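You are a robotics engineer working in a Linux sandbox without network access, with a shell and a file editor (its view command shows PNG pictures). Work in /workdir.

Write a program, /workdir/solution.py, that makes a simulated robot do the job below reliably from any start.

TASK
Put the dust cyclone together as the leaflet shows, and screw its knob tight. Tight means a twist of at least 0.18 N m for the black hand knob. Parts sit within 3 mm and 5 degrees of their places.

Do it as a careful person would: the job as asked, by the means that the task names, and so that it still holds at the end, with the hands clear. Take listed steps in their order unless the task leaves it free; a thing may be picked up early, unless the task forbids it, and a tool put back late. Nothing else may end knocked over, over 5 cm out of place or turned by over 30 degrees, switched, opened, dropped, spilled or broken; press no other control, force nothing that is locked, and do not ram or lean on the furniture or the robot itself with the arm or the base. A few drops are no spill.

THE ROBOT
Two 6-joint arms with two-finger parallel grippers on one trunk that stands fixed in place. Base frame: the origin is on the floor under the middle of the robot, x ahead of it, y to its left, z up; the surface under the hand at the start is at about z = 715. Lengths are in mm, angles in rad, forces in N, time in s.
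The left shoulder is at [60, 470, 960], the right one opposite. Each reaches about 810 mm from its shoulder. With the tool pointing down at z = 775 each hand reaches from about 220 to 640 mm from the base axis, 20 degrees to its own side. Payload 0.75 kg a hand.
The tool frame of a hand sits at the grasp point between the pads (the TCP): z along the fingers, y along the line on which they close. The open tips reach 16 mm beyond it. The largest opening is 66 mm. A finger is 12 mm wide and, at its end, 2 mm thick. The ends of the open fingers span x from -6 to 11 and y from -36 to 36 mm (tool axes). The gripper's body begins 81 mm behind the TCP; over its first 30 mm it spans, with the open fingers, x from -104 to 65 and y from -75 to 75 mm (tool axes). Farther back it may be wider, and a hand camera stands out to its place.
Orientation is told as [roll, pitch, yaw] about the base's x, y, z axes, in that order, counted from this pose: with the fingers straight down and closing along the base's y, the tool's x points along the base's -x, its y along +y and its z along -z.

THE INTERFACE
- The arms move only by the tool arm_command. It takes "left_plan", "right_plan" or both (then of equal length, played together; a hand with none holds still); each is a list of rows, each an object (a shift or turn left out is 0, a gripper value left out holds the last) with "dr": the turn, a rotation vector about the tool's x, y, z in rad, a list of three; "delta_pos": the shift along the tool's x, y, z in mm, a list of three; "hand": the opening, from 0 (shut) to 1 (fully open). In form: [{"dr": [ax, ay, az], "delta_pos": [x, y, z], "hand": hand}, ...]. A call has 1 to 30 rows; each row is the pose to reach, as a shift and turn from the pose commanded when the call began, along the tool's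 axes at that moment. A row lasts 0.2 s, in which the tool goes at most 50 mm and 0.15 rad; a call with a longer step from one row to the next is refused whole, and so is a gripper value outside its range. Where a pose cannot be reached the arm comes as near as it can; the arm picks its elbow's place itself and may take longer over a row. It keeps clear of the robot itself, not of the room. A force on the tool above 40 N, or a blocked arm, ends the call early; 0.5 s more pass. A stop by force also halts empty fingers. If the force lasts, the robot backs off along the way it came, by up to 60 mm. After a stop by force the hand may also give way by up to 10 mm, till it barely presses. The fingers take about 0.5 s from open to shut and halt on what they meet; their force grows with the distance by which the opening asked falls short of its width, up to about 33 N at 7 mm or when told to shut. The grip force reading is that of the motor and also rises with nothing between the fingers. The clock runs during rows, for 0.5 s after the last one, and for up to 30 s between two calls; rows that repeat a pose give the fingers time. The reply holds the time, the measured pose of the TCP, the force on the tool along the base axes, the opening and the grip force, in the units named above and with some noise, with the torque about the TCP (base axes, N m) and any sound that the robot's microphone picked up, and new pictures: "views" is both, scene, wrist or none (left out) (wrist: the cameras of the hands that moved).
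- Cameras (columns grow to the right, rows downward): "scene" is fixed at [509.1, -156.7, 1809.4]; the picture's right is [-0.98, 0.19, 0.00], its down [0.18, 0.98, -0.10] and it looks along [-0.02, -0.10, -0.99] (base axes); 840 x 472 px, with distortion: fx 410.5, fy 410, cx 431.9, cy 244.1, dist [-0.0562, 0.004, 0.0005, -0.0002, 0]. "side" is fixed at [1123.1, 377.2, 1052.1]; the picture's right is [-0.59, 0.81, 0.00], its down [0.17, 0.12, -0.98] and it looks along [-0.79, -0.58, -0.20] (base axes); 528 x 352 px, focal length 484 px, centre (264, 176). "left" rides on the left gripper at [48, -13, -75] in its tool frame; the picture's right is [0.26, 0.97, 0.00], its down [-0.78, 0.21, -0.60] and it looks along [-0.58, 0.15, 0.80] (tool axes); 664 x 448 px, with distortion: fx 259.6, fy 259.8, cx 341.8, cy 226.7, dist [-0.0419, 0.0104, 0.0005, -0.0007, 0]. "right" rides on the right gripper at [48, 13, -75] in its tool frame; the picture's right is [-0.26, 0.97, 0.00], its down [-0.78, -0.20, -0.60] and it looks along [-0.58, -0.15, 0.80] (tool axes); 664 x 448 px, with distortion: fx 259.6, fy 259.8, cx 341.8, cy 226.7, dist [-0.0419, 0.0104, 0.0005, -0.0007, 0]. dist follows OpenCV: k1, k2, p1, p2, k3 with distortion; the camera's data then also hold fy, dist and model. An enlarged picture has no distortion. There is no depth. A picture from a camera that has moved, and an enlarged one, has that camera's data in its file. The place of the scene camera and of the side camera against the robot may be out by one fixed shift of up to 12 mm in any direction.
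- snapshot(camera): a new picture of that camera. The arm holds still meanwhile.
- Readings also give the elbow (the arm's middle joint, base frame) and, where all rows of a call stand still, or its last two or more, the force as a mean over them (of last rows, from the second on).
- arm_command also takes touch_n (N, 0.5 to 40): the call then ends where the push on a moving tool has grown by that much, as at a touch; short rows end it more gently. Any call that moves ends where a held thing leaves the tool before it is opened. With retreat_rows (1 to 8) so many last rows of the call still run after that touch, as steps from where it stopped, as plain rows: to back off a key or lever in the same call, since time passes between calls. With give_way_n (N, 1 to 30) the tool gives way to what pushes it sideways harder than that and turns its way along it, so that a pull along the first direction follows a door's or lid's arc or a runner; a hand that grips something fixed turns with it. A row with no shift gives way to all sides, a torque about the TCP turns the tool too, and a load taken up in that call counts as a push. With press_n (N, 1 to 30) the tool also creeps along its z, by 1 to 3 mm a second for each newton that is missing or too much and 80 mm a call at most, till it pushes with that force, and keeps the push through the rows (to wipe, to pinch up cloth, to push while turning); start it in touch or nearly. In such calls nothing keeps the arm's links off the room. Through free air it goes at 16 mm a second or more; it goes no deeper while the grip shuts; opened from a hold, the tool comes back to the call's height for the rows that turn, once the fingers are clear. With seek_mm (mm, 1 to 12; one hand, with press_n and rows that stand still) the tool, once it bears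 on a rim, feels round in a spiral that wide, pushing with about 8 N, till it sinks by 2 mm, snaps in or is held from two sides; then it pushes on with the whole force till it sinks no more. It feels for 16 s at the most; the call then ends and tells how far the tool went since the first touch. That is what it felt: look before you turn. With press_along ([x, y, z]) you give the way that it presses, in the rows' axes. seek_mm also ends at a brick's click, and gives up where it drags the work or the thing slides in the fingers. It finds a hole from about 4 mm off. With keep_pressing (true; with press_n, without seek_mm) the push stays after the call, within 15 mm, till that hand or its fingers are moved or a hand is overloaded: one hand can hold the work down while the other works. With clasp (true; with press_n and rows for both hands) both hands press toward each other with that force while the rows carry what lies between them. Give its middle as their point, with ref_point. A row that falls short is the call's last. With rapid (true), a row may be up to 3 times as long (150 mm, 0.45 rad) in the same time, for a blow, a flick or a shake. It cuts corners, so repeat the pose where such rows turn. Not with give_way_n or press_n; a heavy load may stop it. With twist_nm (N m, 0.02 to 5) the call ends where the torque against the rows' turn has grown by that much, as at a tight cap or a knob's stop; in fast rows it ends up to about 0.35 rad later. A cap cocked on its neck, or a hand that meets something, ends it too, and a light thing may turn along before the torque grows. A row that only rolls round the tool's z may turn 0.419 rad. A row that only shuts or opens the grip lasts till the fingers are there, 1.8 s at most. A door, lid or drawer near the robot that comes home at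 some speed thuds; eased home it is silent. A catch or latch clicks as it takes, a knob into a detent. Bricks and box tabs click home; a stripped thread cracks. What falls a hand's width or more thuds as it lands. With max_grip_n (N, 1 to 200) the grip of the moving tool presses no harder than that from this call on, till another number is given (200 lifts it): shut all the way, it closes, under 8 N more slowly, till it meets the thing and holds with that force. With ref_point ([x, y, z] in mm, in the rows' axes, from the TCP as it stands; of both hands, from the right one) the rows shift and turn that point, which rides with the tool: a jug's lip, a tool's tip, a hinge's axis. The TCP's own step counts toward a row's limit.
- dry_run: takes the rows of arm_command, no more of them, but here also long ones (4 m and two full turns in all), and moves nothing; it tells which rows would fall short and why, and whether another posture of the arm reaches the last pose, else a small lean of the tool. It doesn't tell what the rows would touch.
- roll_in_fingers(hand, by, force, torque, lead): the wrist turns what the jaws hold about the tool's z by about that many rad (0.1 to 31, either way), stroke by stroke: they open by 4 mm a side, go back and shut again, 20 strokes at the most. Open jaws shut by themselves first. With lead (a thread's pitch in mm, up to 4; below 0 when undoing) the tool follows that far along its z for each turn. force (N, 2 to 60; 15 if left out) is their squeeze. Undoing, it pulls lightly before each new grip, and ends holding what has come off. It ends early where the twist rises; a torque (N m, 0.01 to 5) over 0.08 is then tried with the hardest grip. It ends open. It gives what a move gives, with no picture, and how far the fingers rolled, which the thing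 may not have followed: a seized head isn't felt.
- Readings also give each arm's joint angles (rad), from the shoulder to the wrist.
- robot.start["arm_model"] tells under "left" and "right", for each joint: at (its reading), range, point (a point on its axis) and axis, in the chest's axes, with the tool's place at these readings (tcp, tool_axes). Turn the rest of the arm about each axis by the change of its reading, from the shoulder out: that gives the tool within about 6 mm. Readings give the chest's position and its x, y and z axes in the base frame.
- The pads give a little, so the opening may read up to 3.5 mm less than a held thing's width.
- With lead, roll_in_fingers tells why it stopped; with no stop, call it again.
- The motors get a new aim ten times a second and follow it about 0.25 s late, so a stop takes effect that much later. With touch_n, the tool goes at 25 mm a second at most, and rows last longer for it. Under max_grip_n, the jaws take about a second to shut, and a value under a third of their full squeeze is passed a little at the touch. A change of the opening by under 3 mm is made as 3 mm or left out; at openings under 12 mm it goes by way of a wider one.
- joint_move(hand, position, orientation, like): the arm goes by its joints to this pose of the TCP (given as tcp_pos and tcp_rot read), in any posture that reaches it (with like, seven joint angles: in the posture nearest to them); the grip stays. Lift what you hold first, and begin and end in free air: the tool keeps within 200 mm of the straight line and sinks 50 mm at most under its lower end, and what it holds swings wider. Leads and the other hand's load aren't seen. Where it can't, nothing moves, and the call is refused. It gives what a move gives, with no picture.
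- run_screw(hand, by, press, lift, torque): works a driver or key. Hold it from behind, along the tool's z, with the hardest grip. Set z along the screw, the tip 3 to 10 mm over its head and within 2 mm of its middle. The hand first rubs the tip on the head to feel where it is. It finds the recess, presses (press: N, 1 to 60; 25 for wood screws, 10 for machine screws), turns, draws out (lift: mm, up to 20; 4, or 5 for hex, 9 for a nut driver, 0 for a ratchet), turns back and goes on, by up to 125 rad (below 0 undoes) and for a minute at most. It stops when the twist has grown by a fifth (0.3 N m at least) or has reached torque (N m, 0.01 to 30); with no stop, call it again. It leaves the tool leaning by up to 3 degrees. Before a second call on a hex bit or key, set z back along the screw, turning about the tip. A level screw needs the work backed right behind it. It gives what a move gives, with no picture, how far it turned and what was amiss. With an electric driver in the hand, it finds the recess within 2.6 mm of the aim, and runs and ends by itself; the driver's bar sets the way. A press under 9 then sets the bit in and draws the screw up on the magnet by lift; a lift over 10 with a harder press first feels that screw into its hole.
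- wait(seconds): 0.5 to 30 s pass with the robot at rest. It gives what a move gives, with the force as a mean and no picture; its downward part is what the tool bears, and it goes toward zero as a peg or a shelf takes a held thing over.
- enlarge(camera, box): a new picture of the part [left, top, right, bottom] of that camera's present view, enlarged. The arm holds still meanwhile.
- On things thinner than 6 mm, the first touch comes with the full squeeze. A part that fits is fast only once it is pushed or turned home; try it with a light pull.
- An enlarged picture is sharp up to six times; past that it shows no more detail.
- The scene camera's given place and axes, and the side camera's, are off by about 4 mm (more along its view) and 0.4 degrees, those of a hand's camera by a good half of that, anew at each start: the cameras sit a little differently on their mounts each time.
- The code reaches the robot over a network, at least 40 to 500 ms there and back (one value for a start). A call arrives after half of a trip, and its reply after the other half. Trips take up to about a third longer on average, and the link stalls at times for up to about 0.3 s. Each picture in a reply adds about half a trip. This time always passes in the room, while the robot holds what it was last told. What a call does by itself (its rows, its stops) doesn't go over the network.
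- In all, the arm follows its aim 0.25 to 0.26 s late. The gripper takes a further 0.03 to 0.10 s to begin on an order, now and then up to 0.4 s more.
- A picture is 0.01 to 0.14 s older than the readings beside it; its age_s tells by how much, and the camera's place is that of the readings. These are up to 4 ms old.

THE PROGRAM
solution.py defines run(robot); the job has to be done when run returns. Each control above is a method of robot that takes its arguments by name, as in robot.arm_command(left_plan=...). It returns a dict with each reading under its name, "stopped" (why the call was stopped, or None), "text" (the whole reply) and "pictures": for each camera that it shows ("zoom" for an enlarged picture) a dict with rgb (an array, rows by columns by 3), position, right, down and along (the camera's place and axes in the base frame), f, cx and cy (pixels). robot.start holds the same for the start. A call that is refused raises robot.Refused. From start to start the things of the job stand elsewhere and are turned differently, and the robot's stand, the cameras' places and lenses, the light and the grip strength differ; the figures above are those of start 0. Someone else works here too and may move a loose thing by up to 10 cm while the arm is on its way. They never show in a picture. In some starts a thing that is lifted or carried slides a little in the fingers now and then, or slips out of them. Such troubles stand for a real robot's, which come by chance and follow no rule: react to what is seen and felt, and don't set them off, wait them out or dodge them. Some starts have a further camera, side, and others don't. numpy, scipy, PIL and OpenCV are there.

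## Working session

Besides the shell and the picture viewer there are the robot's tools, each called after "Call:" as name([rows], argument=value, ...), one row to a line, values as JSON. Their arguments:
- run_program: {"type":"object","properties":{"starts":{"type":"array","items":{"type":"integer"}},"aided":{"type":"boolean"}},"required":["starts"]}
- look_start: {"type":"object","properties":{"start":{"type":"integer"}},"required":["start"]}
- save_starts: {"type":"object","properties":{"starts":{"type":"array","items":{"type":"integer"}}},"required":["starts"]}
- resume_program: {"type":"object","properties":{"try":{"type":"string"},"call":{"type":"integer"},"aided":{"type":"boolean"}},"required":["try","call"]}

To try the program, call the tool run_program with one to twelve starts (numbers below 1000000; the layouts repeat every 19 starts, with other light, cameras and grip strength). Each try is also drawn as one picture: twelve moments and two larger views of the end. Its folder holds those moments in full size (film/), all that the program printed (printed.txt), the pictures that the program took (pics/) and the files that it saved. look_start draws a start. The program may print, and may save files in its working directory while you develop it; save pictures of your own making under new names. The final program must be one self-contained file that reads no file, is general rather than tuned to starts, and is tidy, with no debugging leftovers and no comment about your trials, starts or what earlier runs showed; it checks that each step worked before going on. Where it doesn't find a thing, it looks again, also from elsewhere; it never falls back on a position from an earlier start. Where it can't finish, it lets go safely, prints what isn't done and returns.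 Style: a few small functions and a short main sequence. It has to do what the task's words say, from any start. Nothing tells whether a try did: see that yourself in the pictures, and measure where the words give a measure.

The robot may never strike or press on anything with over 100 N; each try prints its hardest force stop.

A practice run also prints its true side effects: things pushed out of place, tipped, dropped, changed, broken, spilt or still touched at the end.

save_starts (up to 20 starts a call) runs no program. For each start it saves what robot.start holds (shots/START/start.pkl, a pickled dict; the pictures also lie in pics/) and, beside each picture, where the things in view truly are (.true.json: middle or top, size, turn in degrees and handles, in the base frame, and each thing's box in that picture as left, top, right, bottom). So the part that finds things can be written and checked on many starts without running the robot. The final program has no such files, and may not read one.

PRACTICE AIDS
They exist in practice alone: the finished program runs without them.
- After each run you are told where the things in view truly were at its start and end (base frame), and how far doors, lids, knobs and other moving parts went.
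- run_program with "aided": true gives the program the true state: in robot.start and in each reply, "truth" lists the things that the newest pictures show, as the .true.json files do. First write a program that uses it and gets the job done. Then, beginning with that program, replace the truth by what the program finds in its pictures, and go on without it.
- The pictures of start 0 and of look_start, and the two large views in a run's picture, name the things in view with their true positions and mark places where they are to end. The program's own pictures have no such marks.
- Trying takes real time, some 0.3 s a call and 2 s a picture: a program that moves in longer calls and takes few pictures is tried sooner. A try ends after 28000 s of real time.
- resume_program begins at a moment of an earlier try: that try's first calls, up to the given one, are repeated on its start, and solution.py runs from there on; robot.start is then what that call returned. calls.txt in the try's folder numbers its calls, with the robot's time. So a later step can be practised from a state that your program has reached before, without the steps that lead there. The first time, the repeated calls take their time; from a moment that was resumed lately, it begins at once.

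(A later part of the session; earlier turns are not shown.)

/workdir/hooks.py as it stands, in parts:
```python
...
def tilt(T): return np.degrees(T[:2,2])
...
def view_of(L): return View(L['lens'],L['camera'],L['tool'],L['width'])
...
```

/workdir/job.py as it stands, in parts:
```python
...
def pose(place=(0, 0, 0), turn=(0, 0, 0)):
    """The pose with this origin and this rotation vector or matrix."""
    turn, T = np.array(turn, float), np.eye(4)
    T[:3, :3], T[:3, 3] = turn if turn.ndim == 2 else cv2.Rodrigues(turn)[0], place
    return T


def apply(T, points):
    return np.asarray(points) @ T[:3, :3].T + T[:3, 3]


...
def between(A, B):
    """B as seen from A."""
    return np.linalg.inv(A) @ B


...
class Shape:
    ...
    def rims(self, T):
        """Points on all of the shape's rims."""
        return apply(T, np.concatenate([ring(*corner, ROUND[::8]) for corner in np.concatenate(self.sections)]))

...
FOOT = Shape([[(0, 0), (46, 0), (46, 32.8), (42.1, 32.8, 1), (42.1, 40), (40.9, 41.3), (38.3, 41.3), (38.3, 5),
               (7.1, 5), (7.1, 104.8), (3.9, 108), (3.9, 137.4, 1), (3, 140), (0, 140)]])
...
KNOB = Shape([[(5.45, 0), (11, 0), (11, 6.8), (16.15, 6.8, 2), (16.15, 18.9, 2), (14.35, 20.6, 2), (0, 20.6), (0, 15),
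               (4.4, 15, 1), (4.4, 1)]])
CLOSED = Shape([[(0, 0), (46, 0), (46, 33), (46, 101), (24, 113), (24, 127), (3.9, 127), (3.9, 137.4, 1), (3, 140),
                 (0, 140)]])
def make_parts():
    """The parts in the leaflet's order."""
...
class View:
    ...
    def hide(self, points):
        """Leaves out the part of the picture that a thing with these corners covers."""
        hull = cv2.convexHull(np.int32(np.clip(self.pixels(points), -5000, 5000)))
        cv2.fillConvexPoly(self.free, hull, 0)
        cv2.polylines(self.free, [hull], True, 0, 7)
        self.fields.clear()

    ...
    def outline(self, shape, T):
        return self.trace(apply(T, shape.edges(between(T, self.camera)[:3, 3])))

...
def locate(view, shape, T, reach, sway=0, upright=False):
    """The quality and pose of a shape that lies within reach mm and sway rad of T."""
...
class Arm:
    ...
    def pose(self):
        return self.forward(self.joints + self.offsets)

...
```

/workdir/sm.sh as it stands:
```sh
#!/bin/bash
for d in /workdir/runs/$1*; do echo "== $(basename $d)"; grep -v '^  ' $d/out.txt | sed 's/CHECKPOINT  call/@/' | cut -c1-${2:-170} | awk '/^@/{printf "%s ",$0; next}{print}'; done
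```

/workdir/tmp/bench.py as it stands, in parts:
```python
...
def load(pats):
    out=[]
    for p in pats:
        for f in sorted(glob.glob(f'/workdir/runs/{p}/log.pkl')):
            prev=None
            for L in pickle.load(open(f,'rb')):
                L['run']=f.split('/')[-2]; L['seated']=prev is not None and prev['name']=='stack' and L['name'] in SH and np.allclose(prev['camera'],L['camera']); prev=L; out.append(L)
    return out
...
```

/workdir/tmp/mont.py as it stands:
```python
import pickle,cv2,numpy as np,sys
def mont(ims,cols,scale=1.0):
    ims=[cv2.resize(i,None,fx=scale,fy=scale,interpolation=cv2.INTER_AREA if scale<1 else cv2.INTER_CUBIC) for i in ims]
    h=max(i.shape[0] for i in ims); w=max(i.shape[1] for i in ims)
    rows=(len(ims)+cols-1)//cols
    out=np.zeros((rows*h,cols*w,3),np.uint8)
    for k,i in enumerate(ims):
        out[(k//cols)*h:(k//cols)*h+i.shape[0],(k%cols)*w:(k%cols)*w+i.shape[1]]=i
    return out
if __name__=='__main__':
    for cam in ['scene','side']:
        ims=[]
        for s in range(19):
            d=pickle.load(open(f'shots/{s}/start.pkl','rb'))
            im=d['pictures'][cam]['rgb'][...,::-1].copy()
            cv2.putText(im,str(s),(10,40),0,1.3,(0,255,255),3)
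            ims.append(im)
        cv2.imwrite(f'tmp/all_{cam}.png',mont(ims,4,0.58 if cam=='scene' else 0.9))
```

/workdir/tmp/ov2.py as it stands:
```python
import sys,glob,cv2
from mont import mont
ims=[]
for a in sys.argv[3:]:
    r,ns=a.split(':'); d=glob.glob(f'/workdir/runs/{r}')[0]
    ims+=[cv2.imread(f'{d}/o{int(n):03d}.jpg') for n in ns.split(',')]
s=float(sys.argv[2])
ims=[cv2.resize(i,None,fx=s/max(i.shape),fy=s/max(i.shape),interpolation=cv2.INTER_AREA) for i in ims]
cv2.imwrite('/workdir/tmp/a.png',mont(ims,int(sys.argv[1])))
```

```bash
cd /workdir && ./sm.sh 032 150
```

```text
== 032_start63
@ 0 t 0.0 @ 77 t 119.1 cone left [ 0.6 14.7 15. ]
peck 0 [0. 0. 0.] [  1.2   0.  134.1] [  2.    0.1 133.6]
end [-0.6  0.  15.6]
@ 114 t 177.9 @ 116 t 178.9 filter left [ 0.7 15.7 15. ]
peck 0 [0. 0. 0.] [  0.    1.2 129.4] [  0.6   1.  128.9]
end [-0.6 -0.4 49.1]
@ 153 t 226.7 @ 156 t 228.8 sleeve right [ 0.5 25.5 25. ]
peck 0 [0. 0. 0.] [-1.7 -0.4 96.5] [-1.9 -0.6 96.3]
end [ 0.7 -0.2 51.1]
@ 194 t 284.7 @ 196 t 285.8 dome right [ 0.1 29.9 30. ]
peck 0 [0. 0. 0.] [-0.7  0.7 53. ] [-0.5  0.5 52.6]
end [ 1.   0.9 34.3]
@ 222 t 327.4 @ 225 t 329.4 knob left [ 0.3 15.3 15. ]
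peck 0 [0. 0. 0.] [  2.2  -1.3 139.9] [  2.2  -0.9 139.1]
peck 1 [-0.  0.  0.] [  0.6  -0.4 139.1] [  1.2  -0.7 139.2]
peck 2 [ 0.  -0.5  0. ] [ -0.3  -1.5 138.5] [  0.2  -1.3 138.8]
peck 3 [0.5 0.6 0. ] [  0.2   0.6 138.7] [ -0.    1.2 139.5]
peck 4 [-0.9 -0.2  0. ] [ -1.2  -0.3 139.7] [ -0.1  -1.1 139.4]
peck 5 [ 0.9 -0.6  0. ] [  0.4  -0.6 138.8] [  1.1  -0.7 138.6]
peck 6 [-0.3  1.2  0. ] [  0.4   1.1 138.8] [  0.7   1.5 139.2]
peck 7 [-0.6 -1.2  0. ] [ -0.3  -2.9 139.5] [  0.6  -2.7 139.1]
peck 8 [1.4 0.5 0. ] [  2.    1.3 138.8] [  3.1   0.7 138.2]
peck 9 [-1.4  0.6  0. ] [ -2.    1.8 138.4] [ -0.9   1.  138.8]
peck 10 [ 0.7 -1.5  0. ] [  0.6  -2.3 139.1] [  1.4  -2.2 139.2]
peck 11 [0.5 1.7 0. ] [  0.1   1.8 145.4] [ -1.6   0.6 135.2]
end [ -1.6   0.6 135.2]
@ 366 t 485.6 knob at [  0.2  -1.1 136.3] 0.0
stroke 2.6 [ -0.4  -0.5 136.3] 0.7 lean 6.4 in tool [ 0.3  1.  18.9] 0.03
stroke 2.6 [  0.1  -1.3 135.2] 0.9 lean 6.1 in tool [-0.9 -0.1 19.9] 0.08
stroke 2.6 [ -1.5  -4.1 134.2] 0.8 lean 5.9 in tool [ 1.4 -0.5 18.3] 0.06
stroke 2.6 [ -3.   -6.1 133.4] 0.7 lean 7.1 in tool [-1.2  1.  20.3] 0.06
stroke 2.6 [  4.7   3.1 132.5] 0.9 lean 5.2 in tool [ 0.5 -1.3 17.6] 0.09
stroke 2.6 [  2.7   1.4 131.3] 0.9 lean 5.5 in tool [ 0.2 -1.2 19.9] 0.09
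stroke 2.6 [ -0.2  -3.  130.2] 0.6 lean 6.4 in tool [-1.6  0.3 20.1] 0.03
stroke 2.6 [ -0.1  -3.6 129.2] 0.7 lean 6.5 in tool [-0.8 -0.  17.5] 0.08
Trying again: the left arm was stopped in row 15 (left hand): the held thing left the tool.
@ 447 t 601.6 knob at [ -0.1  -0.  127.6] 0.0
stroke 0.4 [ -0.8  -0.  127.3] 0.5 lean 7.7 in tool [ 2.3  0.8 18. ] 0.12
knob at [ -0.1  -0.  128.5] 0.0
@ 475 t 629.8 @ 476 t 631.7 DONE
== 032_start66
@ 0 t 0.0 @ 104 t 171.2 cone left [72.6 33.  40. ]
Trying again: the cone is no longer where it was.
@ 118 t 205.3 cone left [73.  43.1 30. ]
peck 0 [0. 0. 0.] [  0.9  -0.6 134.5] [  1.1   0.3 134.3]
end [-0.2 -1.7 18. ]
@ 160 t 294.7 @ 162 t 296.1 filter left [ 0.1 25.  25. ]
peck 0 [0. 0. 0.] [  1.5  -1.2 138.7] [ -1.3  -0.5 132. ]
end [ 1.3  0.4 50.6]
@ 205 t 363.9 @ 208 t 366.8 sleeve right [ 0.4 15.4 15. ]
peck 0 [0. 0. 0.] [  1.9  -0.4 102.6] [  4.6   1.1 102.3]
peck 1 [-0.  0.  0.] [-0.3 -1.5 90.9] [-0.8 -1.3 91.1]
end [ 1.4 -0.2 48.9]
@ 255 t 445.6 @ 257 t 446.9 dome right [ 0.2 19.8 20. ]
peck 0 [0. 0. 0.] [ 1.9  0.4 57.3] [ 0.1  0.6 54.4]
end [ 0.1 -0.  33.6]
@ 286 t 495.4 @ 289 t 497.9 knob left [ 0.7 25.7 25. ]
peck 0 [0. 0. 0.] [  0.4  -1.6 139.1] [  0.1  -0.4 134.9]
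end [  0.1  -0.4 134.9]
@ 330 t 567.1 knob at [  0.    0.  134.3] 0.0
stroke 2.6 [ -2.6  -3.  133.4] 0.4 lean 7.3 in tool [-2.8  2.2 24. ] 0.08
stroke 2.6 [ -2.4  -4.2 132.7] 0.3 lean 6.6 in tool [-0.3  0.5 19.2] 0.07
stroke 2.6 [ -2.2  -7.6 131.8] 0.3 lean 6.4 in tool [-2.3  2.3 21.2] 0.07
stroke 2.6 [ -2.1  -7.9 130.8] 0.4 lean 5.8 in tool [-1.4  1.  18.4] 0.08
stroke 2.6 [ -2.4  -7.8 129.6] 0.1 lean 5.8 in tool [-0.2  1.7 19.8] 0.1
stroke 2.4 [ -2.3  -7.7 128.5] 0.2 lean 5.8 in tool [-0.5  1.7 21.1] 0.08
stroke 0.4 [ -0.6  -5.  128.1] 0.1 lean 6.2 in tool [ 1.5  0.1 19.8] 0.06
stroke 0.4 [ -5.4  -0.3 128. ] 0.1 lean 6.4 in tool [-0.2  0.4 17.1] 0.06
stroke 0.4 [-10.1   2.  127.9] 0.1 lean 6.5 in tool [ 0.9  1.6 20.2] 0.1
stroke 0.4 [-10.1   2.1 127.7] 0.2 lean 6.4 in tool [ 0.5  1.4 17.7] 0.05
stroke 0.4 [ -9.7   2.2 127.5] 0.1 lean 6.5 in tool [ 0.6  1.8 18.5] 0.09
stroke 0.4 [-10.1   2.3 127.5] 0.1 lean 7.1 in tool [ 1.9  2.  20.5] 0.09
stroke 0.4 [ -8.    5.7 127.9] 1.0 lean 8.2 in tool [ 2.5  1.9 19. ] 0.09
stroke 0.4 [ -6.1   8.6 128.5] 2.2 lean 8.8 in tool [ 0.2  1.7 20. ] 0.09
stroke 0.4 [ -4.9   7.7 128.5] 2.1 lean 8.9 in tool [ 2.3  0.9 20.2] 0.07
stroke 0.4 [-10.6   3.6 126.7] 0.3 lean 6.7 in tool [-0.7  0.8 19.9] 0.04
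knob at [ -0.7   0.2 126.8] 0.0
@ 686 t 968.0 @ 687 t 970.5 DONE
== 032_start70
@ 0 t 0.0 @ 123 t 192.1 cone left [73. 53. 20.]
peck 0 [0. 0. 0.] [  0.2  -1.6 136.9] [ -1.2   0.1 135.3]
end [ 0.  -1.5 19.2]
@ 166 t 266.0 @ 168 t 267.1 filter left [ 0.3 19.8 20. ]
peck 0 [0. 0. 0.] [ -1.3  -0.5 134.5] [ -1.1   0.5 134.2]
end [ 0.  -1.3 49.1]
@ 205 t 319.2 @ 208 t 321.5 sleeve right [0.4 0.4 0. ]
peck 0 [0. 0. 0.] [-0.2 -0.2 94.5] [-0.5  0.2 94.5]
end [ 0.3 -0.1 49.7]
@ 244 t 378.5 @ 246 t 379.6 dome right [0.2 5.1 5. ]
peck 0 [0. 0. 0.] [ 1.5  0.9 55.3] [ 1.5  1.3 54.9]
end [ 0.6  0.4 33.7]
@ 276 t 426.6 @ 279 t 429.0 knob left [ 0.4 15.3 15. ]
peck 0 [0. 0. 0.] [ -0.7  -0.5 135.5] [ -1.1   0.4 134.7]
end [ -1.1   0.4 134.7]
@ 315 t 483.4 knob at [ -0.2  -0.1 134.4] 0.0
stroke 2.6 [ -1.1  -0.1 134.6] 0.2 lean 0.5 in tool [-0.1  0.4 17.2] 0.08
stroke 2.6 [ -0.5  -3.8 133.5] 0.3 lean 0.2 in tool [-2.   0.8 19.7] 0.09
stroke 2.6 [ -0.3  -5.  132.7] 0.3 lean 0.2 in tool [-3.   0.4 18.8] 0.05
stroke 2.6 [  1.2  -7.2 132. ] 0.5 lean 0.2 in tool [-2.6  1.8 19.1] 0.06
stroke 2.6 [  2.3  -7.  131.1] 1.2 lean 0.2 in tool [-1.5  0.2 20.9] 0.09
stroke 2.6 [  2.4  -7.1 130.2] 0.5 lean 0.3 in tool [-1.1  0.3 23.9] 0.12
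stroke 2.6 [  3.9  -8.1 129.5] 1.4 lean 0.3 in tool [-1.   1.8 20.2] 0.09
stroke 1.33 [  3.5  -6.5 128.3] 1.5 lean 0.1 in tool [-0.4  1.  19.1] 0.12
stroke 0.4 [  1.6  -6.6 126.8] 0.6 lean 0.2 in tool [ 2.6  1.2 20. ] 0.1
knob at [ -0.1   0.4 127. ] 0.0
@ 413 t 630.5 @ 414 t 632.8 DONE
== 032_start73
@ 0 t 0.0 @ 98 t 153.7 cone left [ 0.3 29.8 30. ]
peck 0 [0. 0. 0.] [ -0.8   0.2 135.6] [ -0.3  -0.2 135.3]
end [ 0.5  1.  13.8]
@ 141 t 232.2 @ 143 t 233.2 filter left [ 0.2 30.  30. ]
peck 0 [0. 0. 0.] [ -1.    0.7 131.1] [ -0.7   0.4 130.7]
end [ 1.   0.4 49.6]
@ 183 t 284.9 @ 186 t 287.0 sleeve right [ 0.9 10.5 10. ]
peck 0 [0. 0. 0.] [  5.1   3.6 102.4] [-1.8 -2.1 92.9]
end [ 0.5 -0.1 51.9]
@ 227 t 356.5 @ 229 t 357.4 dome right [ 0.6 15.2 15. ]
peck 0 [0. 0. 0.] [-0.3 -0.4 53.1] [-0.7 -0.5 52.6]
end [ 0.5 -0.7 34. ]
@ 263 t 405.1 @ 266 t 407.1 knob left [ 89.3  14.  -57.3]
@ 294 t 455.8 knob left [46.9 17.  30. ]
peck 0 [0. 0. 0.] [  2.2  -4.1 139.6] [  2.1  -3.7 138.9]
peck 1 [-0.  0.  0.] [ -1.    2.  138.6] [  0.5  -0.8 138.6]
peck 2 [ 0.  -0.5  0. ] [ -0.7  -1.  144.2] [ -1.7  -3.9 134.9]
end [ -1.7  -3.9 134.9]
@ 360 t 548.0 knob at [ -0.6   0.5 134.3] 0.0
stroke 2.6 [ -1.2  -1.4 134.4] 0.6 lean 0.1 in tool [-1.1  0.  19.8] 0.06
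stroke 2.6 [ -1.2  -1.6 134.4] 0.4 lean 0.4 in tool [-2.1 -0.3 19.8] 0.05
stroke 2.6 [ -0.8  -1.5 133.3] 0.4 lean 0.1 in tool [-0.3 -0.3 18.2] 0.07
stroke 2.6 [ -0.6  -1.7 132.4] 0.6 lean 0.2 in tool [-1.2 -0.3 22. ] 0.08
stroke 2.6 [ -0.5  -4.3 131.9] 0.4 lean 0.2 in tool [ 0.2 -0.6 20.6] 0.1
stroke 2.6 [ -1.1  -4.5 130.6] 0.1 lean 0.1 in tool [-0.9 -0.8 19.1] 0.05
stroke 2.6 [ -1.6  -3.9 129.5] 0.5 lean 0.3 in tool [-0.5  0.4 18.9] 0.02
stroke 1.97 [ -1.9  -3.7 128.3] 0.7 lean 0.3 in tool [-0.5  0.7 22.9] 0.06
stroke 0.4 [ -1.9  -2.2 127.6] 1.1 lean 0.2 in tool [ 0.4  1.5 23. ] 0.08
stroke 0.4 [ -1.8  -1.9 127.2] 0.9 lean 0.4 in tool [ 1.3  0.4 21.5] 0.06
stroke 0.4 [ -2.1  -2.2 126.9] 0.9 lean 0.4 in tool [ 1.4  1.7 21. ] 0.05
stroke 0.4 [ -2.4  -2.6 127. ] 1.0 lean 0.3 in tool [ 0.1  0.9 17.3] 0.08
stroke 0.4 [ -1.4  -2.7 127.2] 1.4 lean 0.5 in tool [ 0.2 -0.3 17.8] 0.07
knob at [ -0.2   0.2 127. ] 0.0
@ 548 t 758.9 @ 549 t 760.7 DONE
```

```bash
cd /workdir && for s in 63 66 70 73; do echo "== $s"; grep -E '^  twist|^stroke 0.4|fingers \(0, 200' runs/032_start$s/out.txt | awk '/^stroke/{printf "\n%s\n   ",$0; next} /twist/{printf "%s ",$3; next} {printf "[w %s f %s] ",$4,$5}' | tail -n 22; echo; done
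```

```text
== 63

stroke 0.4 [ -0.8  -0.  127.3] 0.5 lean 7.7 in tool [ 2.3  0.8 18. ] 0.12
   [w 32.5 f 22.7] 0.15 0.2 0.25 0.31 0.39 0.39 0.45 
== 66

stroke 0.4 [ -0.6  -5.  128.1] 0.1 lean 6.2 in tool [ 1.5  0.1 19.8] 0.06
   [w 32.6 f 33.0] 0.11 0.14 0.12 0.14 0.11 0.11 0.12 0.11 0.11 0.17 0.15 0.12 0.1 0.14 0.09 0.1 0.1 0.14 0.15 0.13 0.15 
stroke 0.4 [ -5.4  -0.3 128. ] 0.1 lean 6.4 in tool [-0.2  0.4 17.1] 0.06
   [w 32.4 f 33.2] 0.13 0.11 0.08 0.11 0.13 0.13 0.1 0.12 0.13 0.13 0.13 0.14 0.16 0.13 0.13 0.16 0.15 0.12 0.11 0.1 0.15 
stroke 0.4 [-10.1   2.  127.9] 0.1 lean 6.5 in tool [ 0.9  1.6 20.2] 0.1
   [w 32.6 f 32.8] 0.13 0.13 0.14 0.13 0.12 0.16 0.15 0.11 0.12 0.15 0.15 0.13 0.15 0.12 0.18 0.17 0.18 0.14 0.17 0.14 0.23 
stroke 0.4 [-10.1   2.1 127.7] 0.2 lean 6.4 in tool [ 0.5  1.4 17.7] 0.05
   [w 32.6 f 32.9] 0.16 0.16 0.17 0.16 0.19 0.15 0.17 0.13 0.13 0.15 0.17 0.14 0.17 0.15 0.16 0.14 0.21 0.19 0.21 0.19 0.24 
stroke 0.4 [ -9.7   2.2 127.5] 0.1 lean 6.5 in tool [ 0.6  1.8 18.5] 0.09
   [w 32.9 f 33.2] 0.12 0.14 0.14 0.15 0.17 0.1 0.18 0.15 0.17 0.15 0.15 0.14 0.16 0.15 0.15 0.1 0.15 0.16 0.17 0.14 0.16 
stroke 0.4 [-10.1   2.3 127.5] 0.1 lean 7.1 in tool [ 1.9  2.  20.5] 0.09
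   [w 32.4 f 32.9] 0.09 0.15 0.12 0.17 0.14 0.15 0.12 0.12 0.13 0.11 0.13 0.14 0.13 0.15 0.17 0.09 0.11 0.13 0.14 0.14 0.15 
stroke 0.4 [ -8.    5.7 127.9] 1.0 lean 8.2 in tool [ 2.5  1.9 19. ] 0.09
   [w 33.1 f 32.8] 0.13 0.16 0.14 0.15 0.11 0.19 0.17 0.18 0.14 0.17 0.12 0.13 0.14 0.11 0.12 0.14 0.16 0.13 0.16 0.16 0.19 
stroke 0.4 [ -6.1   8.6 128.5] 2.2 lean 8.8 in tool [ 0.2  1.7 20. ] 0.09
   [w 32.2 f 33.0] 0.14 0.16 0.12 0.15 0.14 0.16 0.18 0.14 0.19 0.15 0.16 0.14 0.23 0.16 0.12 0.22 0.17 0.16 0.16 0.17 0.2 
stroke 0.4 [ -4.9   7.7 128.5] 2.1 lean 8.9 in tool [ 2.3  0.9 20.2] 0.07
   [w 33.1 f 32.9] 0.12 0.17 0.14 0.16 0.15 0.16 0.16 0.22 0.14 0.17 0.19 0.15 0.14 0.25 0.24 0.19 0.26 0.28 0.32 0.31 0.29 
stroke 0.4 [-10.6   3.6 126.7] 0.3 lean 6.7 in tool [-0.7  0.8 19.9] 0.04
   [w 32.2 f 33.5] 0.15 0.15 0.36 0.26 0.35 0.26 0.36 0.42 
== 70

stroke 0.4 [  1.6  -6.6 126.8] 0.6 lean 0.2 in tool [ 2.6  1.2 20. ] 0.1
   [w 33.0 f 24.7] 0.23 0.28 0.29 0.3 0.35 0.36 0.33 0.34 0.3 0.31 0.21 0.28 0.39 0.42 
== 73

stroke 0.4 [ -1.9  -2.2 127.6] 1.1 lean 0.2 in tool [ 0.4  1.5 23. ] 0.08
   [w 32.3 f 32.6] 0.11 0.08 0.11 0.09 0.08 0.1 0.12 0.12 0.12 0.09 0.13 0.12 0.11 0.12 0.07 0.09 0.1 0.15 0.1 0.13 0.13 
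stroke 0.4 [ -1.8  -1.9 127.2] 0.9 lean 0.4 in tool [ 1.3  0.4 21.5] 0.06
   [w 32.8 f 32.8] 0.13 0.08 0.16 0.13 0.11 0.1 0.12 0.13 0.12 0.09 0.14 0.09 0.1 0.12 0.12 0.11 0.1 0.1 0.09 0.1 0.06 
stroke 0.4 [ -2.1  -2.2 126.9] 0.9 lean 0.4 in tool [ 1.4  1.7 21. ] 0.05
   [w 32.0 f 33.9] 0.11 0.09 0.13 0.08 0.09 0.08 0.08 0.06 0.09 0.07 0.15 0.13 0.09 0.11 0.1 0.1 0.1 0.09 0.08 0.07 0.05 
stroke 0.4 [ -2.4  -2.6 127. ] 1.0 lean 0.3 in tool [ 0.1  0.9 17.3] 0.08
   [w 32.6 f 33.1] 0.12 0.08 0.12 0.1 0.1 0.08 0.13 0.11 0.13 0.1 0.08 0.08 0.14 0.16 0.15 0.19 0.23 0.23 0.24 0.28 0.29 
stroke 0.4 [ -1.4  -2.7 127.2] 1.4 lean 0.5 in tool [ 0.2 -0.3 17.8] 0.07
   [w 32.3 f 32.8] 0.15 0.26 0.34 0.38 
```

View /workdir/runs/032_start66/film.png

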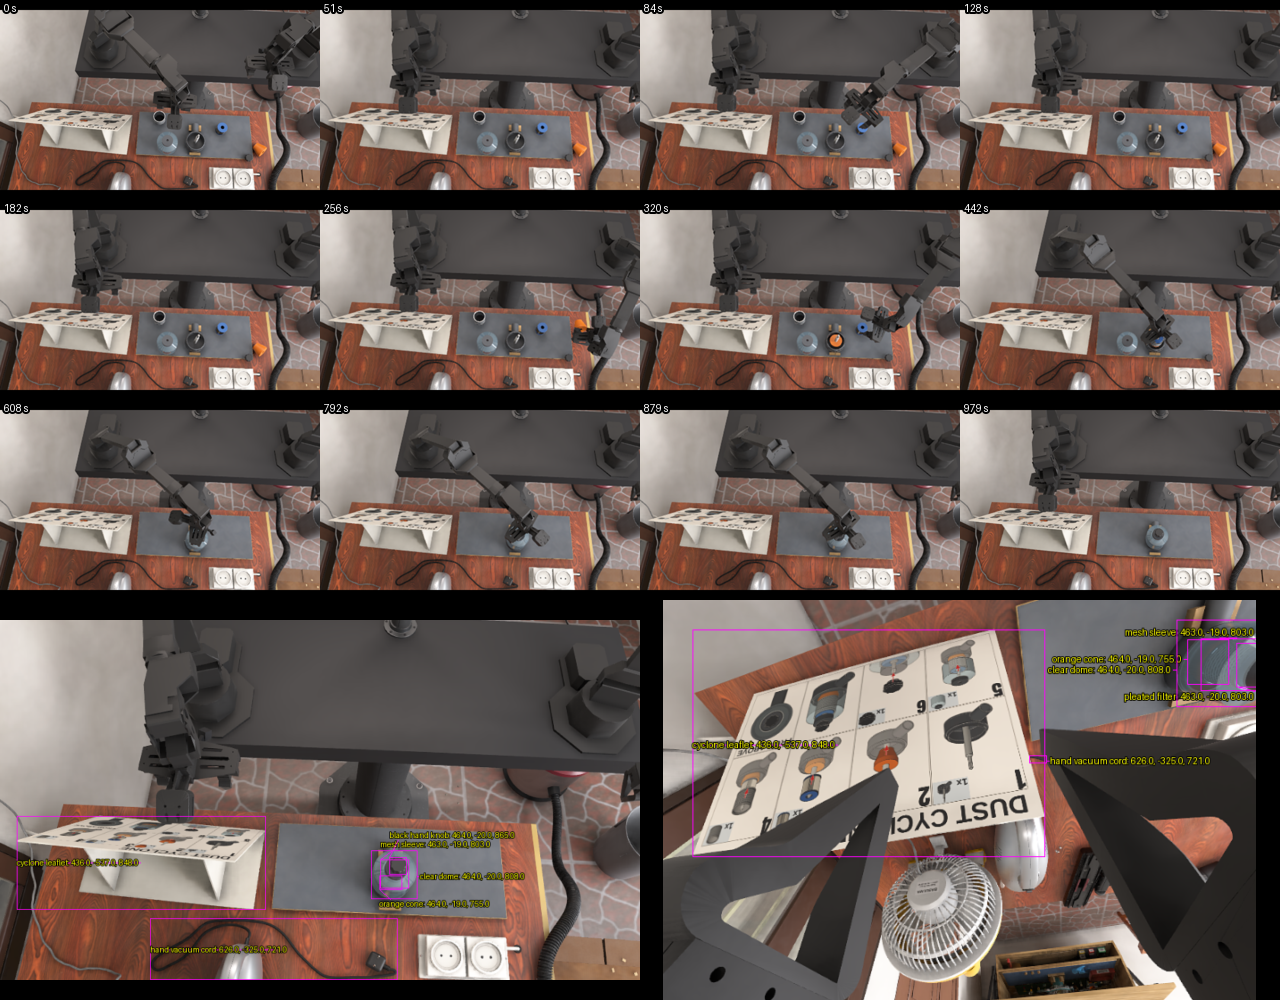

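```bash
cd /workdir && awk '/^knob left/{p=1} p' runs/032_start63/out.txt | head -75 | cut -c1-190
```

```text
knob left [ 0.3 15.3 15. ]
  move right to [474.6  28.7 982. ] within 15 miss [-0.4  0.3 -0.3] calls 1 t 332.0
  move right to [ 389.9 -379.9 1070. ] within 30 miss [-0.2 -3.3  0.7] calls 1 t 339.0
  move left to [476.2  30.4 895.9] within 4 miss [1.2 0.6 1.9] calls 1 t 345.6
  [62] locate stack q=0.62 at [472.8  31.2 730.7] tilt [-0. -0.] moved [-3.5  0.9  5.1] in tool [ 47.1  -3.7 159.7] 0.2s
  move left to [477.6  30.7 912. ] within 15 miss [-0.7  0.3 -2.9] calls 1 t 347.0
  move left to [359.1 146.6 808. ] within 4 miss [-0.5 -0.3  2.3] calls 1 t 355.2
  [63] recog knob q=0.74 at [344.6 130.6 728.8] tilt [0.  0.2] moved [-5.8 -2.2  2.9] in tool [ 1.6 -4.9 82.8] 0.2s
  move left to [348.3 136.7 778.2] within 2 miss [-0.5  0.9 -1.4] calls 1 t 358.6
  [64] recog knob q=0.75 at [344.5 130.5 728.7] tilt [0.1 0.3] moved [-0.1 -0.2 -0.1] in tool [ 4.6 -0.  48.2] 0.2s
  move left to [344.7 130.9 753. ] within 1.5 miss [-0.5  0.4 -1.1] calls 1 t 360.3
  fingers (0,) 32.5 23.1 t 361.5
  [65] locate knob q=0.72 at [345.6 129.9 768.3] tilt [-0.8 -0.2] moved [ 0.2 -1.5  1.2] in tool [ 5.3  0.1 21.4] 0.2s
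  move left to [345.7 130.4 937.8] within 15 miss [-2.3  2.2 -3.4] calls 1 t 365.6
  move left to [472.4  31.7 917.8] within 4 miss [ 3.5 -0.8 -0.8] calls 1 t 373.0
  [66] locate knob q=0.66 at [477.3  30.3 894.1] tilt [-0.7  0.6] moved [ 0.2 -0.3 -0.3] in tool [ 5.1  0.1 21.8] 0.1s
  move left to [472.3  31.7 898.1] within 0.8 miss [-0.1  0.6 -0.4] calls 8 t 380.7
  [67] locate knob q=0.67 at [475.1  30.4 869.9] tilt [-2.   1.5] moved [ 0.1 -0.1  0.2] in tool [ 4.9  0.1 21.6] 0.1s
peck 0 [0. 0. 0.] [  2.2  -1.3 139.9] [  2.2  -0.9 139.1]
  move left to [471.6  31.8 897.9] within 0.8 miss [-0.   1.2  1.9] calls 10 t 393.0
  [68] locate knob q=0.69 at [474.1  30.6 869.9] tilt [-1.   1.3] moved [ 0.3 -0.4 -0.3] in tool [ 4.4  0.  22. ] 0.1s
peck 1 [-0.  0.  0.] [  0.6  -0.4 139.1] [  1.2  -0.7 139.2]
  move left to [471.4  31.4 898.2] within 0.8 miss [ 0.2 -0.4 -0.8] calls 4 t 399.5
  [69] locate knob q=0.69 at [473.2  29.9 869.5] tilt [-0.2  0.5] moved [ 0. -0. -0.] in tool [ 4.4  0.1 22.1] 0.1s
peck 2 [ 0.  -0.5  0. ] [ -0.3  -1.5 138.5] [  0.2  -1.3 138.8]
  move left to [471.8  33.2 898.2] within 0.8 miss [-0.2  0.   0.8] calls 10 t 411.2
  [70] locate knob q=0.70 at [472.7  32.3 870.2] tilt [ 0.6 -0.7] moved [-0.4  0.5  0.4] in tool [ 4.9  0.1 21.5] 0.2s
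peck 3 [0.5 0.6 0. ] [  0.2   0.6 138.7] [ -0.    1.2 139.5]
  move left to [470.7  32.2 897.8] within 0.8 miss [-0.2  0.6 -0.4] calls 3 t 417.4
  [71] locate knob q=0.68 at [472.9  30.  870.1] tilt [-1.   1.5] moved [ 0.4 -0.5 -0.4] in tool [ 4.5  0.  22. ] 0.1s
peck 4 [-0.9 -0.2  0. ] [ -1.2  -0.3 139.7] [ -0.1  -1.1 139.4]
  move left to [472.6  32.1 898.2] within 0.8 miss [ 0.3 -1.8  0.9] calls 10 t 429.6
  [72] locate knob q=0.69 at [474.   30.6 869.3] tilt [-0.2  0.3] moved [-0.   0.1  0.1] in tool [ 4.5  0.1 21.9] 0.1s
peck 5 [ 0.9 -0.6  0. ] [  0.4  -0.6 138.8] [  1.1  -0.7 138.6]
  move left to [471.5  33.8 898.1] within 0.8 miss [-0.9  0.8  0.3] calls 10 t 441.5
  [73] locate knob q=0.69 at [473.4  32.7 869.9] tilt [ 0.4 -0.1] moved [-0.2  0.1  0.1] in tool [ 4.8  0.  21.7] 0.1s
peck 6 [-0.3  1.2  0. ] [  0.4   1.1 138.8] [  0.7   1.5 139.2]
  move left to [471.1  31.4 898. ] within 0.8 miss [0.  0.2 1.3] calls 3 t 446.8
  [74] locate knob q=0.68 at [473.6  28.5 869.9] tilt [-0.9  1.1] moved [ 0.1 -0.2 -0.2] in tool [ 4.6 -0.  22. ] 0.1s
peck 7 [-0.6 -1.2  0. ] [ -0.3  -2.9 139.5] [  0.6  -2.7 139.1]
  move left to [472.5  34.2 898.2] within 0.8 miss [-0.3  1.4 -2.6] calls 10 t 458.9
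  [75] locate knob q=0.68 at [475.8  32.1 869. ] tilt [-0.2  0.2] moved [-0.1  0.   0.1] in tool [ 4.6 -0.  22. ] 0.1s
peck 8 [1.4 0.5 0. ] [  2.    1.3 138.8] [  3.1   0.7 138.2]
  move left to [469.4  33.6 898.2] within 0.8 miss [ 0.4  0.3 -1. ] calls 4 t 466.4
  [76] locate knob q=0.69 at [471.9  32.  869.5] tilt [-1.6  1.6] moved [ 0.1 -0.1  0.2] in tool [ 4.4 -0.  21.8] 0.1s
peck 9 [-1.4  0.6  0. ] [ -2.    1.8 138.4] [ -0.9   1.  138.8]
  move left to [472.4  30.7 898. ] within 0.8 miss [ 0.2 -0.6 -0.7] calls 2 t 471.9
  [77] locate knob q=0.71 at [474.4  29.1 869.9] tilt [ 0.  -0.2] moved [-0.1  0.2  0.1] in tool [ 4.6  0.  21.7] 0.1s
peck 10 [ 0.7 -1.5  0. ] [  0.6  -2.3 139.1] [  1.4  -2.2 139.2]
  move left to [472.   34.3 897.9] within 0.8 miss [-0.2 -0.4 -0.5] calls 4 t 478.7
  [78] locate knob q=0.73 at [471.2  31.6 865.9] tilt [-0.1  0.3] moved [-0.   0.   0.1] in tool [ 4.6  0.  21.6] 0.2s
peck 11 [0.5 1.7 0. ] [  0.1   1.8 145.4] [ -1.6   0.6 135.2]
end [ -1.6   0.6 135.2]
CHECKPOINT  call 366 t 485.6
  [79] locate knob q=0.65 at [471.2  31.5 866.2] tilt [-0.  -0.1] moved [-1.6  0.4  0.4] in tool [11.6 -0.4 43.2] 0.2s
  move left to [471.8  32.3 917.6] within 4 miss [-0.5 -0.8  2.1] calls 1 t 490.6
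  [80] locate stack q=0.66 at [470.8  32.7 729.4] tilt [-0. -0.] moved [-2.1  1.5 -1.3] in tool [ 29.8  -0.1 186.5] 0.2s
  [81] recog knob q=0.66 at [471.4  31.7 865.7] tilt [-0.6 -0.3] moved [ 0.6 -1.   5.3] in tool [ 7.1 -0.7 51.6] 0.2s
knob at [  0.2  -1.1 136.3] 0.0
  [82] recog knob q=0.82 at [470.7  31.9 865.7] tilt [-0.2  0.5] moved [-0.7  0.2 -0.1] in tool [-7.4  4.1 51.1] 0.2s
  move left to [470.   33.5 885.6] within 1 miss [ 0.   0.5 -5.1] calls 3 t 496.7
  [83] recog knob q=0.65 at [470.7  32.1 865.3] tilt [-0.5  0.4] moved [-0.   0.1 -0.3] in tool [ 0.1  0.9 14.6] 0.2s
  move left to [470.   33.5 885.3] within 1 miss [-1.1  2.2 -1.6] calls 3 t 499.9
  [84] recog knob q=0.66 at [470.6  32.  865.8] tilt [-0.5  0.5] moved [-0.  -0.   0.4] in tool [ 1.7  0.3 17.9] 0.2s
  move left to [470.   33.5 885.7] within 1 miss [ 0.1  0.6 -1.1] calls 2 t 501.9
stroke 2.6 [ -0.4  -0.5 136.3] 0.7 lean 6.4 in tool [ 0.3  1.  18.9] 0.03
  fingers (0, 4) 33.1 5.9 t 503.9
  [85] recog knob q=0.65 at [471.3  31.6 864.6] tilt [-0.8  0.1] moved [ 0.7 -0.5 -1.1] in tool [-0.9 -0.1 19.9] 0.2s
stroke 2.6 [  0.1  -1.3 135.2] 0.9 lean 6.1 in tool [-0.9 -0.1 19.9] 0.08
  fingers (0, 4) 32.9 3.7 t 514.7
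  [86] recog knob q=0.65 at [471.   28.3 863.6] tilt [-0.5  0.6] moved [-0.3 -3.2 -1. ] in tool [ 1.4 -0.5 18.3] 0.2s
stroke 2.6 [ -1.5  -4.1 134.2] 0.8 lean 5.9 in tool [ 1.4 -0.5 18.3] 0.06
  fingers (0, 4) 33.2 4.6 t 526.1
  [87] recog knob q=0.73 at [470.6  26.3 862.6] tilt [-0.5  0.3] moved [-0.4 -2.  -1. ] in tool [ 2.4  1.3 23.9] 0.2s
  move left to [469.9  28.3 882.6] within 1 miss [-0.2 -1.6  1.1] calls 3 t 537.4
```

```bash
cd /workdir && ls runs | tr '\n' ' '; echo; for d in runs/0{2,3}*; do [ -f $d/out.txt ] && awk -v d=$(basename $d) '/^(cone|filter|sleeve|dome|knob) (left|right)/{p=$1} /^peck/{n++} /^end/{s=s" "p":"n; n=0} /does not go/{s=s" "p":FAIL"; n=0} END{if(s)print d,s}' $d/out.txt; done
```

```text
002_start9 003_start0 004_start13 004_start16 005_start0 005_start7 006_start15 006_start17 006_start5 007_start10 008_start7 009_start17 010_start17 010_start7 011_start17 012_start17 013_start17 013_start8 014_start17 015_start17 016_start17 016_start8 017_start17 018_start17 019_start17 020_start10 020_start17 020_start3 020_start5 020_start6 020_start7 021_start19 021_start22 021_start25 022_start22 023_start22 024_start22 025_start25 025_start28 025_start32 025_start35 025_start37 026_start28 027_start28 028_start28 029_start28 030_start28 031_start47 031_start51 031_start52 031_start54 032_start63 032_start66 032_start70 032_start73 
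020_start10  cone:1 filter:1 sleeve:1 dome:2
020_start17  cone:1
020_start5  cone:1 filter:1
020_start6  cone:1 filter:1
020_start7  cone:1 filter:1 sleeve:1 dome:1
021_start19  cone:1 filter:1 sleeve:1 dome:1
021_start22  cone:1 filter:1 sleeve:1 dome:1
021_start25  cone:1 filter:1
022_start22  dome:1 knob:1
025_start25  cone:1 filter:1 sleeve:2 dome:1 knob:1
025_start28  cone:1 filter:1 sleeve:1 dome:1 knob:1 knob:7
025_start32  cone:1 filter:1 sleeve:1 dome:1 knob:1
025_start35  cone:1 filter:1 sleeve:1 dome:1
025_start37  cone:1 filter:1 sleeve:1 dome:1 knob:1
031_start47  cone:1 filter:1 sleeve:1 dome:1 knob:1
031_start52  cone:1 filter:1 sleeve:1 dome:1 knob:2
031_start54  cone:1 filter:1 sleeve:1 dome:1 knob:2
032_start63  cone:1 filter:1 sleeve:1 dome:1 knob:12
032_start66  cone:1 filter:1 sleeve:2 dome:1 knob:1
032_start70  cone:1 filter:1 sleeve:1 dome:1 knob:1
032_start73  cone:1 filter:1 sleeve:1 dome:1 knob:3
```

```bash
cd /workdir/tmp && python3 ov2.py 4 380 032_start63:62,67,68,69,70,71,75,76,77,78,80,81
```

```text
(no output)
```

View /workdir/tmp/a.png

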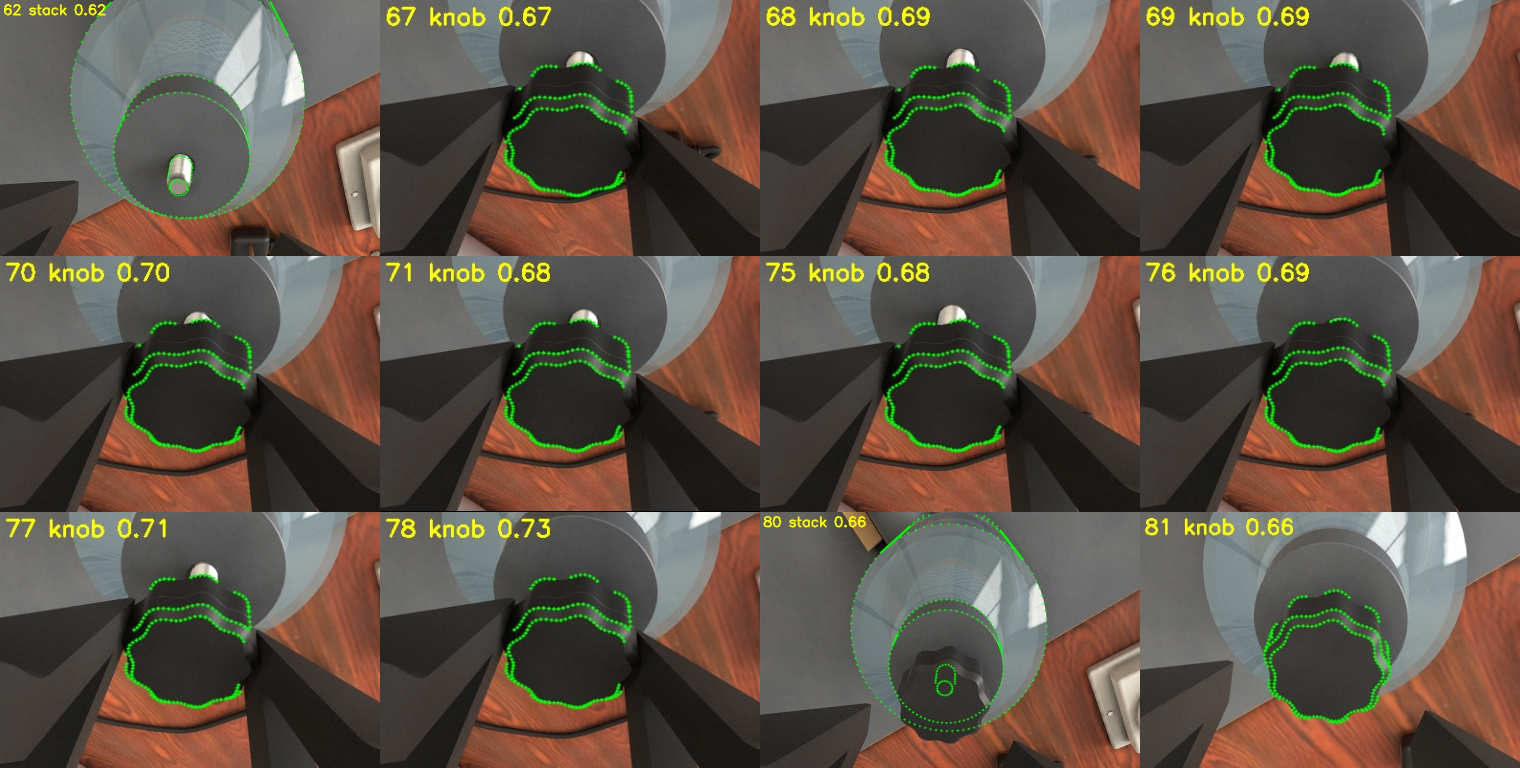

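```bash
cd /workdir && cat > tmp/rel.py <<'E'
import sys,pickle; sys.path.insert(0,'/workdir')
from hooks import *
run=sys.argv[1]; L={l['n']:l for l in pickle.load(open(f'/workdir/runs/{run}/log.pkl','rb')) if l['name']!='survey'}
f=int(sys.argv[2]); F=L[f]['T']
print('foot',F[:3,3])
ims=[]
for n in map(int,sys.argv[3].split(',')):
    v=view_of(L[n]); K=L[n]['T']; v.hide(KNOB.rims(K))
    q,T=locate(v,CLOSED,pose(F[:3,3]),5,upright=True)
    q2,T2=locate(v,CLOSED,pose(F[:3,3]),5)
    print(n,'q %.2f'%q,'tip',apply(T,140*Z),'knob-tip',K[:3,3]-apply(T,140*Z),'| free q %.2f'%q2,K[:3,3]-apply(T2,140*Z),tilt(T2))
E
python3 tmp/rel.py 032_start63 62 66,67,68,69,70,71,72,73,74,75,76,77,78; awk '/^knob left/{n++} n==2' runs/032_start73/out.txt | grep -E 'locate|recog|peck' | head -14 | cut -c1-120
```

```text
foot [472.8  31.2 730.7]
66 q 0.68 tip [472.6  31.7 871.6] knob-tip [ 4.7 -1.4 22.5] | free q 0.86 [ 4.5 -1.2 23.4] [-1.   0.3]
67 q 0.74 tip [472.5  32.8 870.4] knob-tip [ 2.5 -2.4 -0.6] | free q 0.85 [ 3.1 -2.8 -0.1] [-1.   0.6]
68 q 0.68 tip [470.   34.5 870.9] knob-tip [ 4.1 -4.  -1. ] | free q 0.84 [ 4.6 -4.2 -0.4] [-1.2  0.6]
69 q 0.71 tip [470.7  34.1 870.5] knob-tip [ 2.5 -4.2 -1. ] | free q 0.79 [ 3.2 -4.7 -0.5] [-1.3  0.7]
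70 q 0.82 tip [470.6  33.8 871. ] knob-tip [ 2.1 -1.5 -0.7] | free q 0.79 [ 2.3 -1.4 -0.6] [-0.4 -0.2]
71 q 0.73 tip [470.8  33.7 871.1] knob-tip [ 2.1 -3.6 -1. ] | free q 0.79 [ 2.9 -4.2 -0.3] [-1.4  0.9]
72 q 0.73 tip [470.8  33.6 870.4] knob-tip [ 3.2 -3.  -1.1] | free q 0.83 [ 4.  -3.6 -0.4] [-1.4  0.9]
73 q 0.84 tip [471.   33.9 870.9] knob-tip [ 2.4 -1.1 -0.9] | free q 0.79 [ 2.6 -1.  -0.8] [-0.3 -0.2]
74 q 0.74 tip [470.7  33.8 870.9] knob-tip [ 2.9 -5.3 -1.1] | free q 0.84 [ 3.7 -5.9 -0.5] [-1.3  0.8]
75 q 0.69 tip [470.7  33.9 870.2] knob-tip [ 5.1 -1.8 -1.2] | free q 0.84 [ 5.6 -2.  -0.6] [-1.3  0.8]
76 q 0.79 tip [471.   33.  871.1] knob-tip [ 0.8 -1.  -1.6] | free q 0.85 [ 1.  -0.8 -1.4] [-0.3 -0.2]
77 q 0.67 tip [471.1  33.2 870.8] knob-tip [ 3.3 -4.2 -0.9] | free q 0.83 [ 3.8 -4.5 -0.4] [-1.1  0.7]
78 q 0.79 tip [471.3  31.3 871.2] knob-tip [-0.1  0.3 -5.2] | free q 0.81 [-0.   0.4 -5.2] [ 0.  -0.3]
  [79] locate stack q=0.69 at [477.7 -66.1 726.4] tilt [-0. -0.] moved [ 0.7 -1.6  0.9] in tool [ 87.1  -0.6 149.2] 0.2s
  [80] recog knob q=0.64 at [497.5 158.  732.6] tilt [-22.3 -35.4] moved [-0.6 -3.6  1. ] in tool [ 7.2 -0.5 82.1] 0.2s
  [81] recog knob q=0.67 at [497.3 158.  732.6] tilt [-22.  -34.8] moved [-0.2 -0.1 -0. ] in tool [10.6 -2.4 50. ] 0.2s
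  [82] locate knob q=0.71 at [496.  158.4 768.9] tilt [-21.6 -35. ] moved [0.2 1.9 1.9] in tool [11.3  0.4 20.4] 0.1s
  [83] locate knob q=0.66 at [481.4 -73.7 881.1] tilt [-1.   1.6] moved [ 3.4 -4.  -6.4] in tool [10.   0.2 28.5] 0.2s
  [84] locate knob q=0.61 at [480.6 -69.2 865.3] tilt [-1.9  2.4] moved [ 0.2 -0.3  0.2] in tool [ 9.5  0.2 28.5] 0.2s
peck 0 [0. 0. 0.] [  2.2  -4.1 139.6] [  2.1  -3.7 138.9]
  [85] locate knob q=0.61 at [478.4 -66.8 865. ] tilt [-1.   1.2] moved [ 0.4 -0.4  0.1] in tool [ 9.   0.2 28.7] 0.1s
peck 1 [-0.  0.  0.] [ -1.    2.  138.6] [  0.5  -0.8 138.6]
  [86] locate knob q=0.57 at [477.  -70.4 861.3] tilt [ 0.4 -0.6] moved [-0.4  0.5  0.3] in tool [ 9.4  0.2 28.2] 0.1s
  [87] locate knob q=0.57 at [477.  -70.4 861.3] tilt [ 0.4 -0.6] moved [-0.4  0.5  0.3] in tool [ 9.4  0.2 28.2] 2.3s
peck 2 [ 0.  -0.5  0. ] [ -0.7  -1.  144.2] [ -1.7  -3.9 134.9]
  [88] locate knob q=0.59 at [476.9 -70.2 860.6] tilt [-0.3  0.6] moved [-0.7 -4.  -0.8] in tool [ 3.5  0.1 46.4] 0.2s
  [89] locate stack q=0.63 at [475.8 -68.  726.4] tilt [0. 0.] moved [-1.9 -1.9 -0.1] in tool [ 11.    0.9 186.6] 0.2s
```

```bash
cd /workdir && cat > tmp/rel2.py <<'E'
import sys,pickle,glob; sys.path.insert(0,'/workdir')
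from hooks import *
P=make_parts(); ST={'cone':FOOT,'filter':P[0].stack,'sleeve':P[1].stack,'dome':P[2].stack,'knob':CLOSED}; PP={p.name:p for p in P}
for run in sys.argv[1:]:
    L=[l for l in pickle.load(open(f'/workdir/runs/{run}/log.pkl','rb')) if l['name']!='survey']
    F=None; print(run)
    for l in L:
        if l['name'] in('foot','stack') and l['q']>.33: F=l['T']; continue
        if F is None or l['name'] not in PP: continue
        p=PP[l['name']]; K=l['T']; rel=between(F,K)[:3,3]
        if l['width'] is None or abs(l['width']-p.width)>3 or np.hypot(*rel[:2])>12 or rel[2]<p.narrow-3 or l['q']<.4: continue
        v=view_of(l); v.hide(p.shape.rims(K))
        q,T=locate(v,ST[p.name],pose(F[:3,3]),5,upright=True)
        print(' ',l['n'],p.name,'h %.0f'%rel[2],'q %.2f'%q,'npts',len(v.outline(ST[p.name],T)[0]),'shift',T[:3,3]-F[:3,3])
E
python3 tmp/rel2.py 032_start66 032_start70 032_start73 031_start47 031_start52
```

```text
032_start66
  57 cone h 165 q 0.00 npts 0 shift [0.3 0.2 5. ]
  64 filter h 170 q 0.65 npts 156 shift [ 0.6 -0.1 -1.4]
  71 sleeve h 160 q 0.70 npts 192 shift [ 0.6 -0.1 -0.4]
  72 sleeve h 102 q 0.63 npts 177 shift [-0.3 -0.2 -0.1]
  79 dome h 162 q 0.00 npts 0 shift [-1.1 -0.7  4.8]
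  87 knob h 160 q 0.63 npts 86 shift [-0.5  0.1  0.1]
032_start70
  64 cone h 158 q 0.63 npts 196 shift [ 0.7 -0.2 -1.5]
  71 filter h 167 q 0.65 npts 207 shift [ 0.5 -0.5 -1. ]
  78 sleeve h 166 q 0.64 npts 231 shift [ 0.3 -0.3  0.8]
  86 dome h 160 q 0.00 npts 0 shift [-0.7  0.1  4.9]
  93 knob h 161 q 0.77 npts 90 shift [-0.1  0.2 -0.2]
032_start73
  49 cone h 159 q 0.67 npts 95 shift [ 1.1 -1.  -1.9]
  56 filter h 163 q 0.69 npts 166 shift [ 1.3 -0.7 -2. ]
  63 sleeve h 160 q 0.63 npts 189 shift [0.2 0.6 3.2]
  71 dome h 156 q 0.00 npts 3 shift [-1.1 -0.6  4.8]
  83 knob h 155 q 0.66 npts 80 shift [-2.1  1.8  2.6]
  84 knob h 139 q 0.66 npts 85 shift [ 1.2 -0.3 -0.8]
  85 knob h 139 q 0.68 npts 86 shift [-1.  -3.6 -0.4]
031_start47
  65 cone h 163 q 0.73 npts 31 shift [-5.   0.3  5.6]
  73 filter h 163 q 0.76 npts 195 shift [-0.5  0.1  0.7]
  80 sleeve h 156 q 0.60 npts 182 shift [ 1.3  0.1 -2.4]
  87 dome h 163 q 0.00 npts 0 shift [-1.2 -0.8  4.8]
  94 knob h 166 q 0.62 npts 86 shift [-1.3  0.7  1.8]
031_start52
  69 cone h 163 q 0.65 npts 124 shift [ 0.2 -0.4 -1.5]
  76 filter h 160 q 0.73 npts 201 shift [-0.2 -0.2 -0.2]
  83 sleeve h 164 q 0.58 npts 228 shift [-0.6 -0.2  0.5]
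  91 dome h 159 q 0.00 npts 0 shift [-0.   0.6  5. ]
  98 knob h 161 q 0.65 npts 97 shift [ 0.3 -0.8 -0.7]
  99 knob h 138 q 0.73 npts 81 shift [0.2 0.1 0.2]
```

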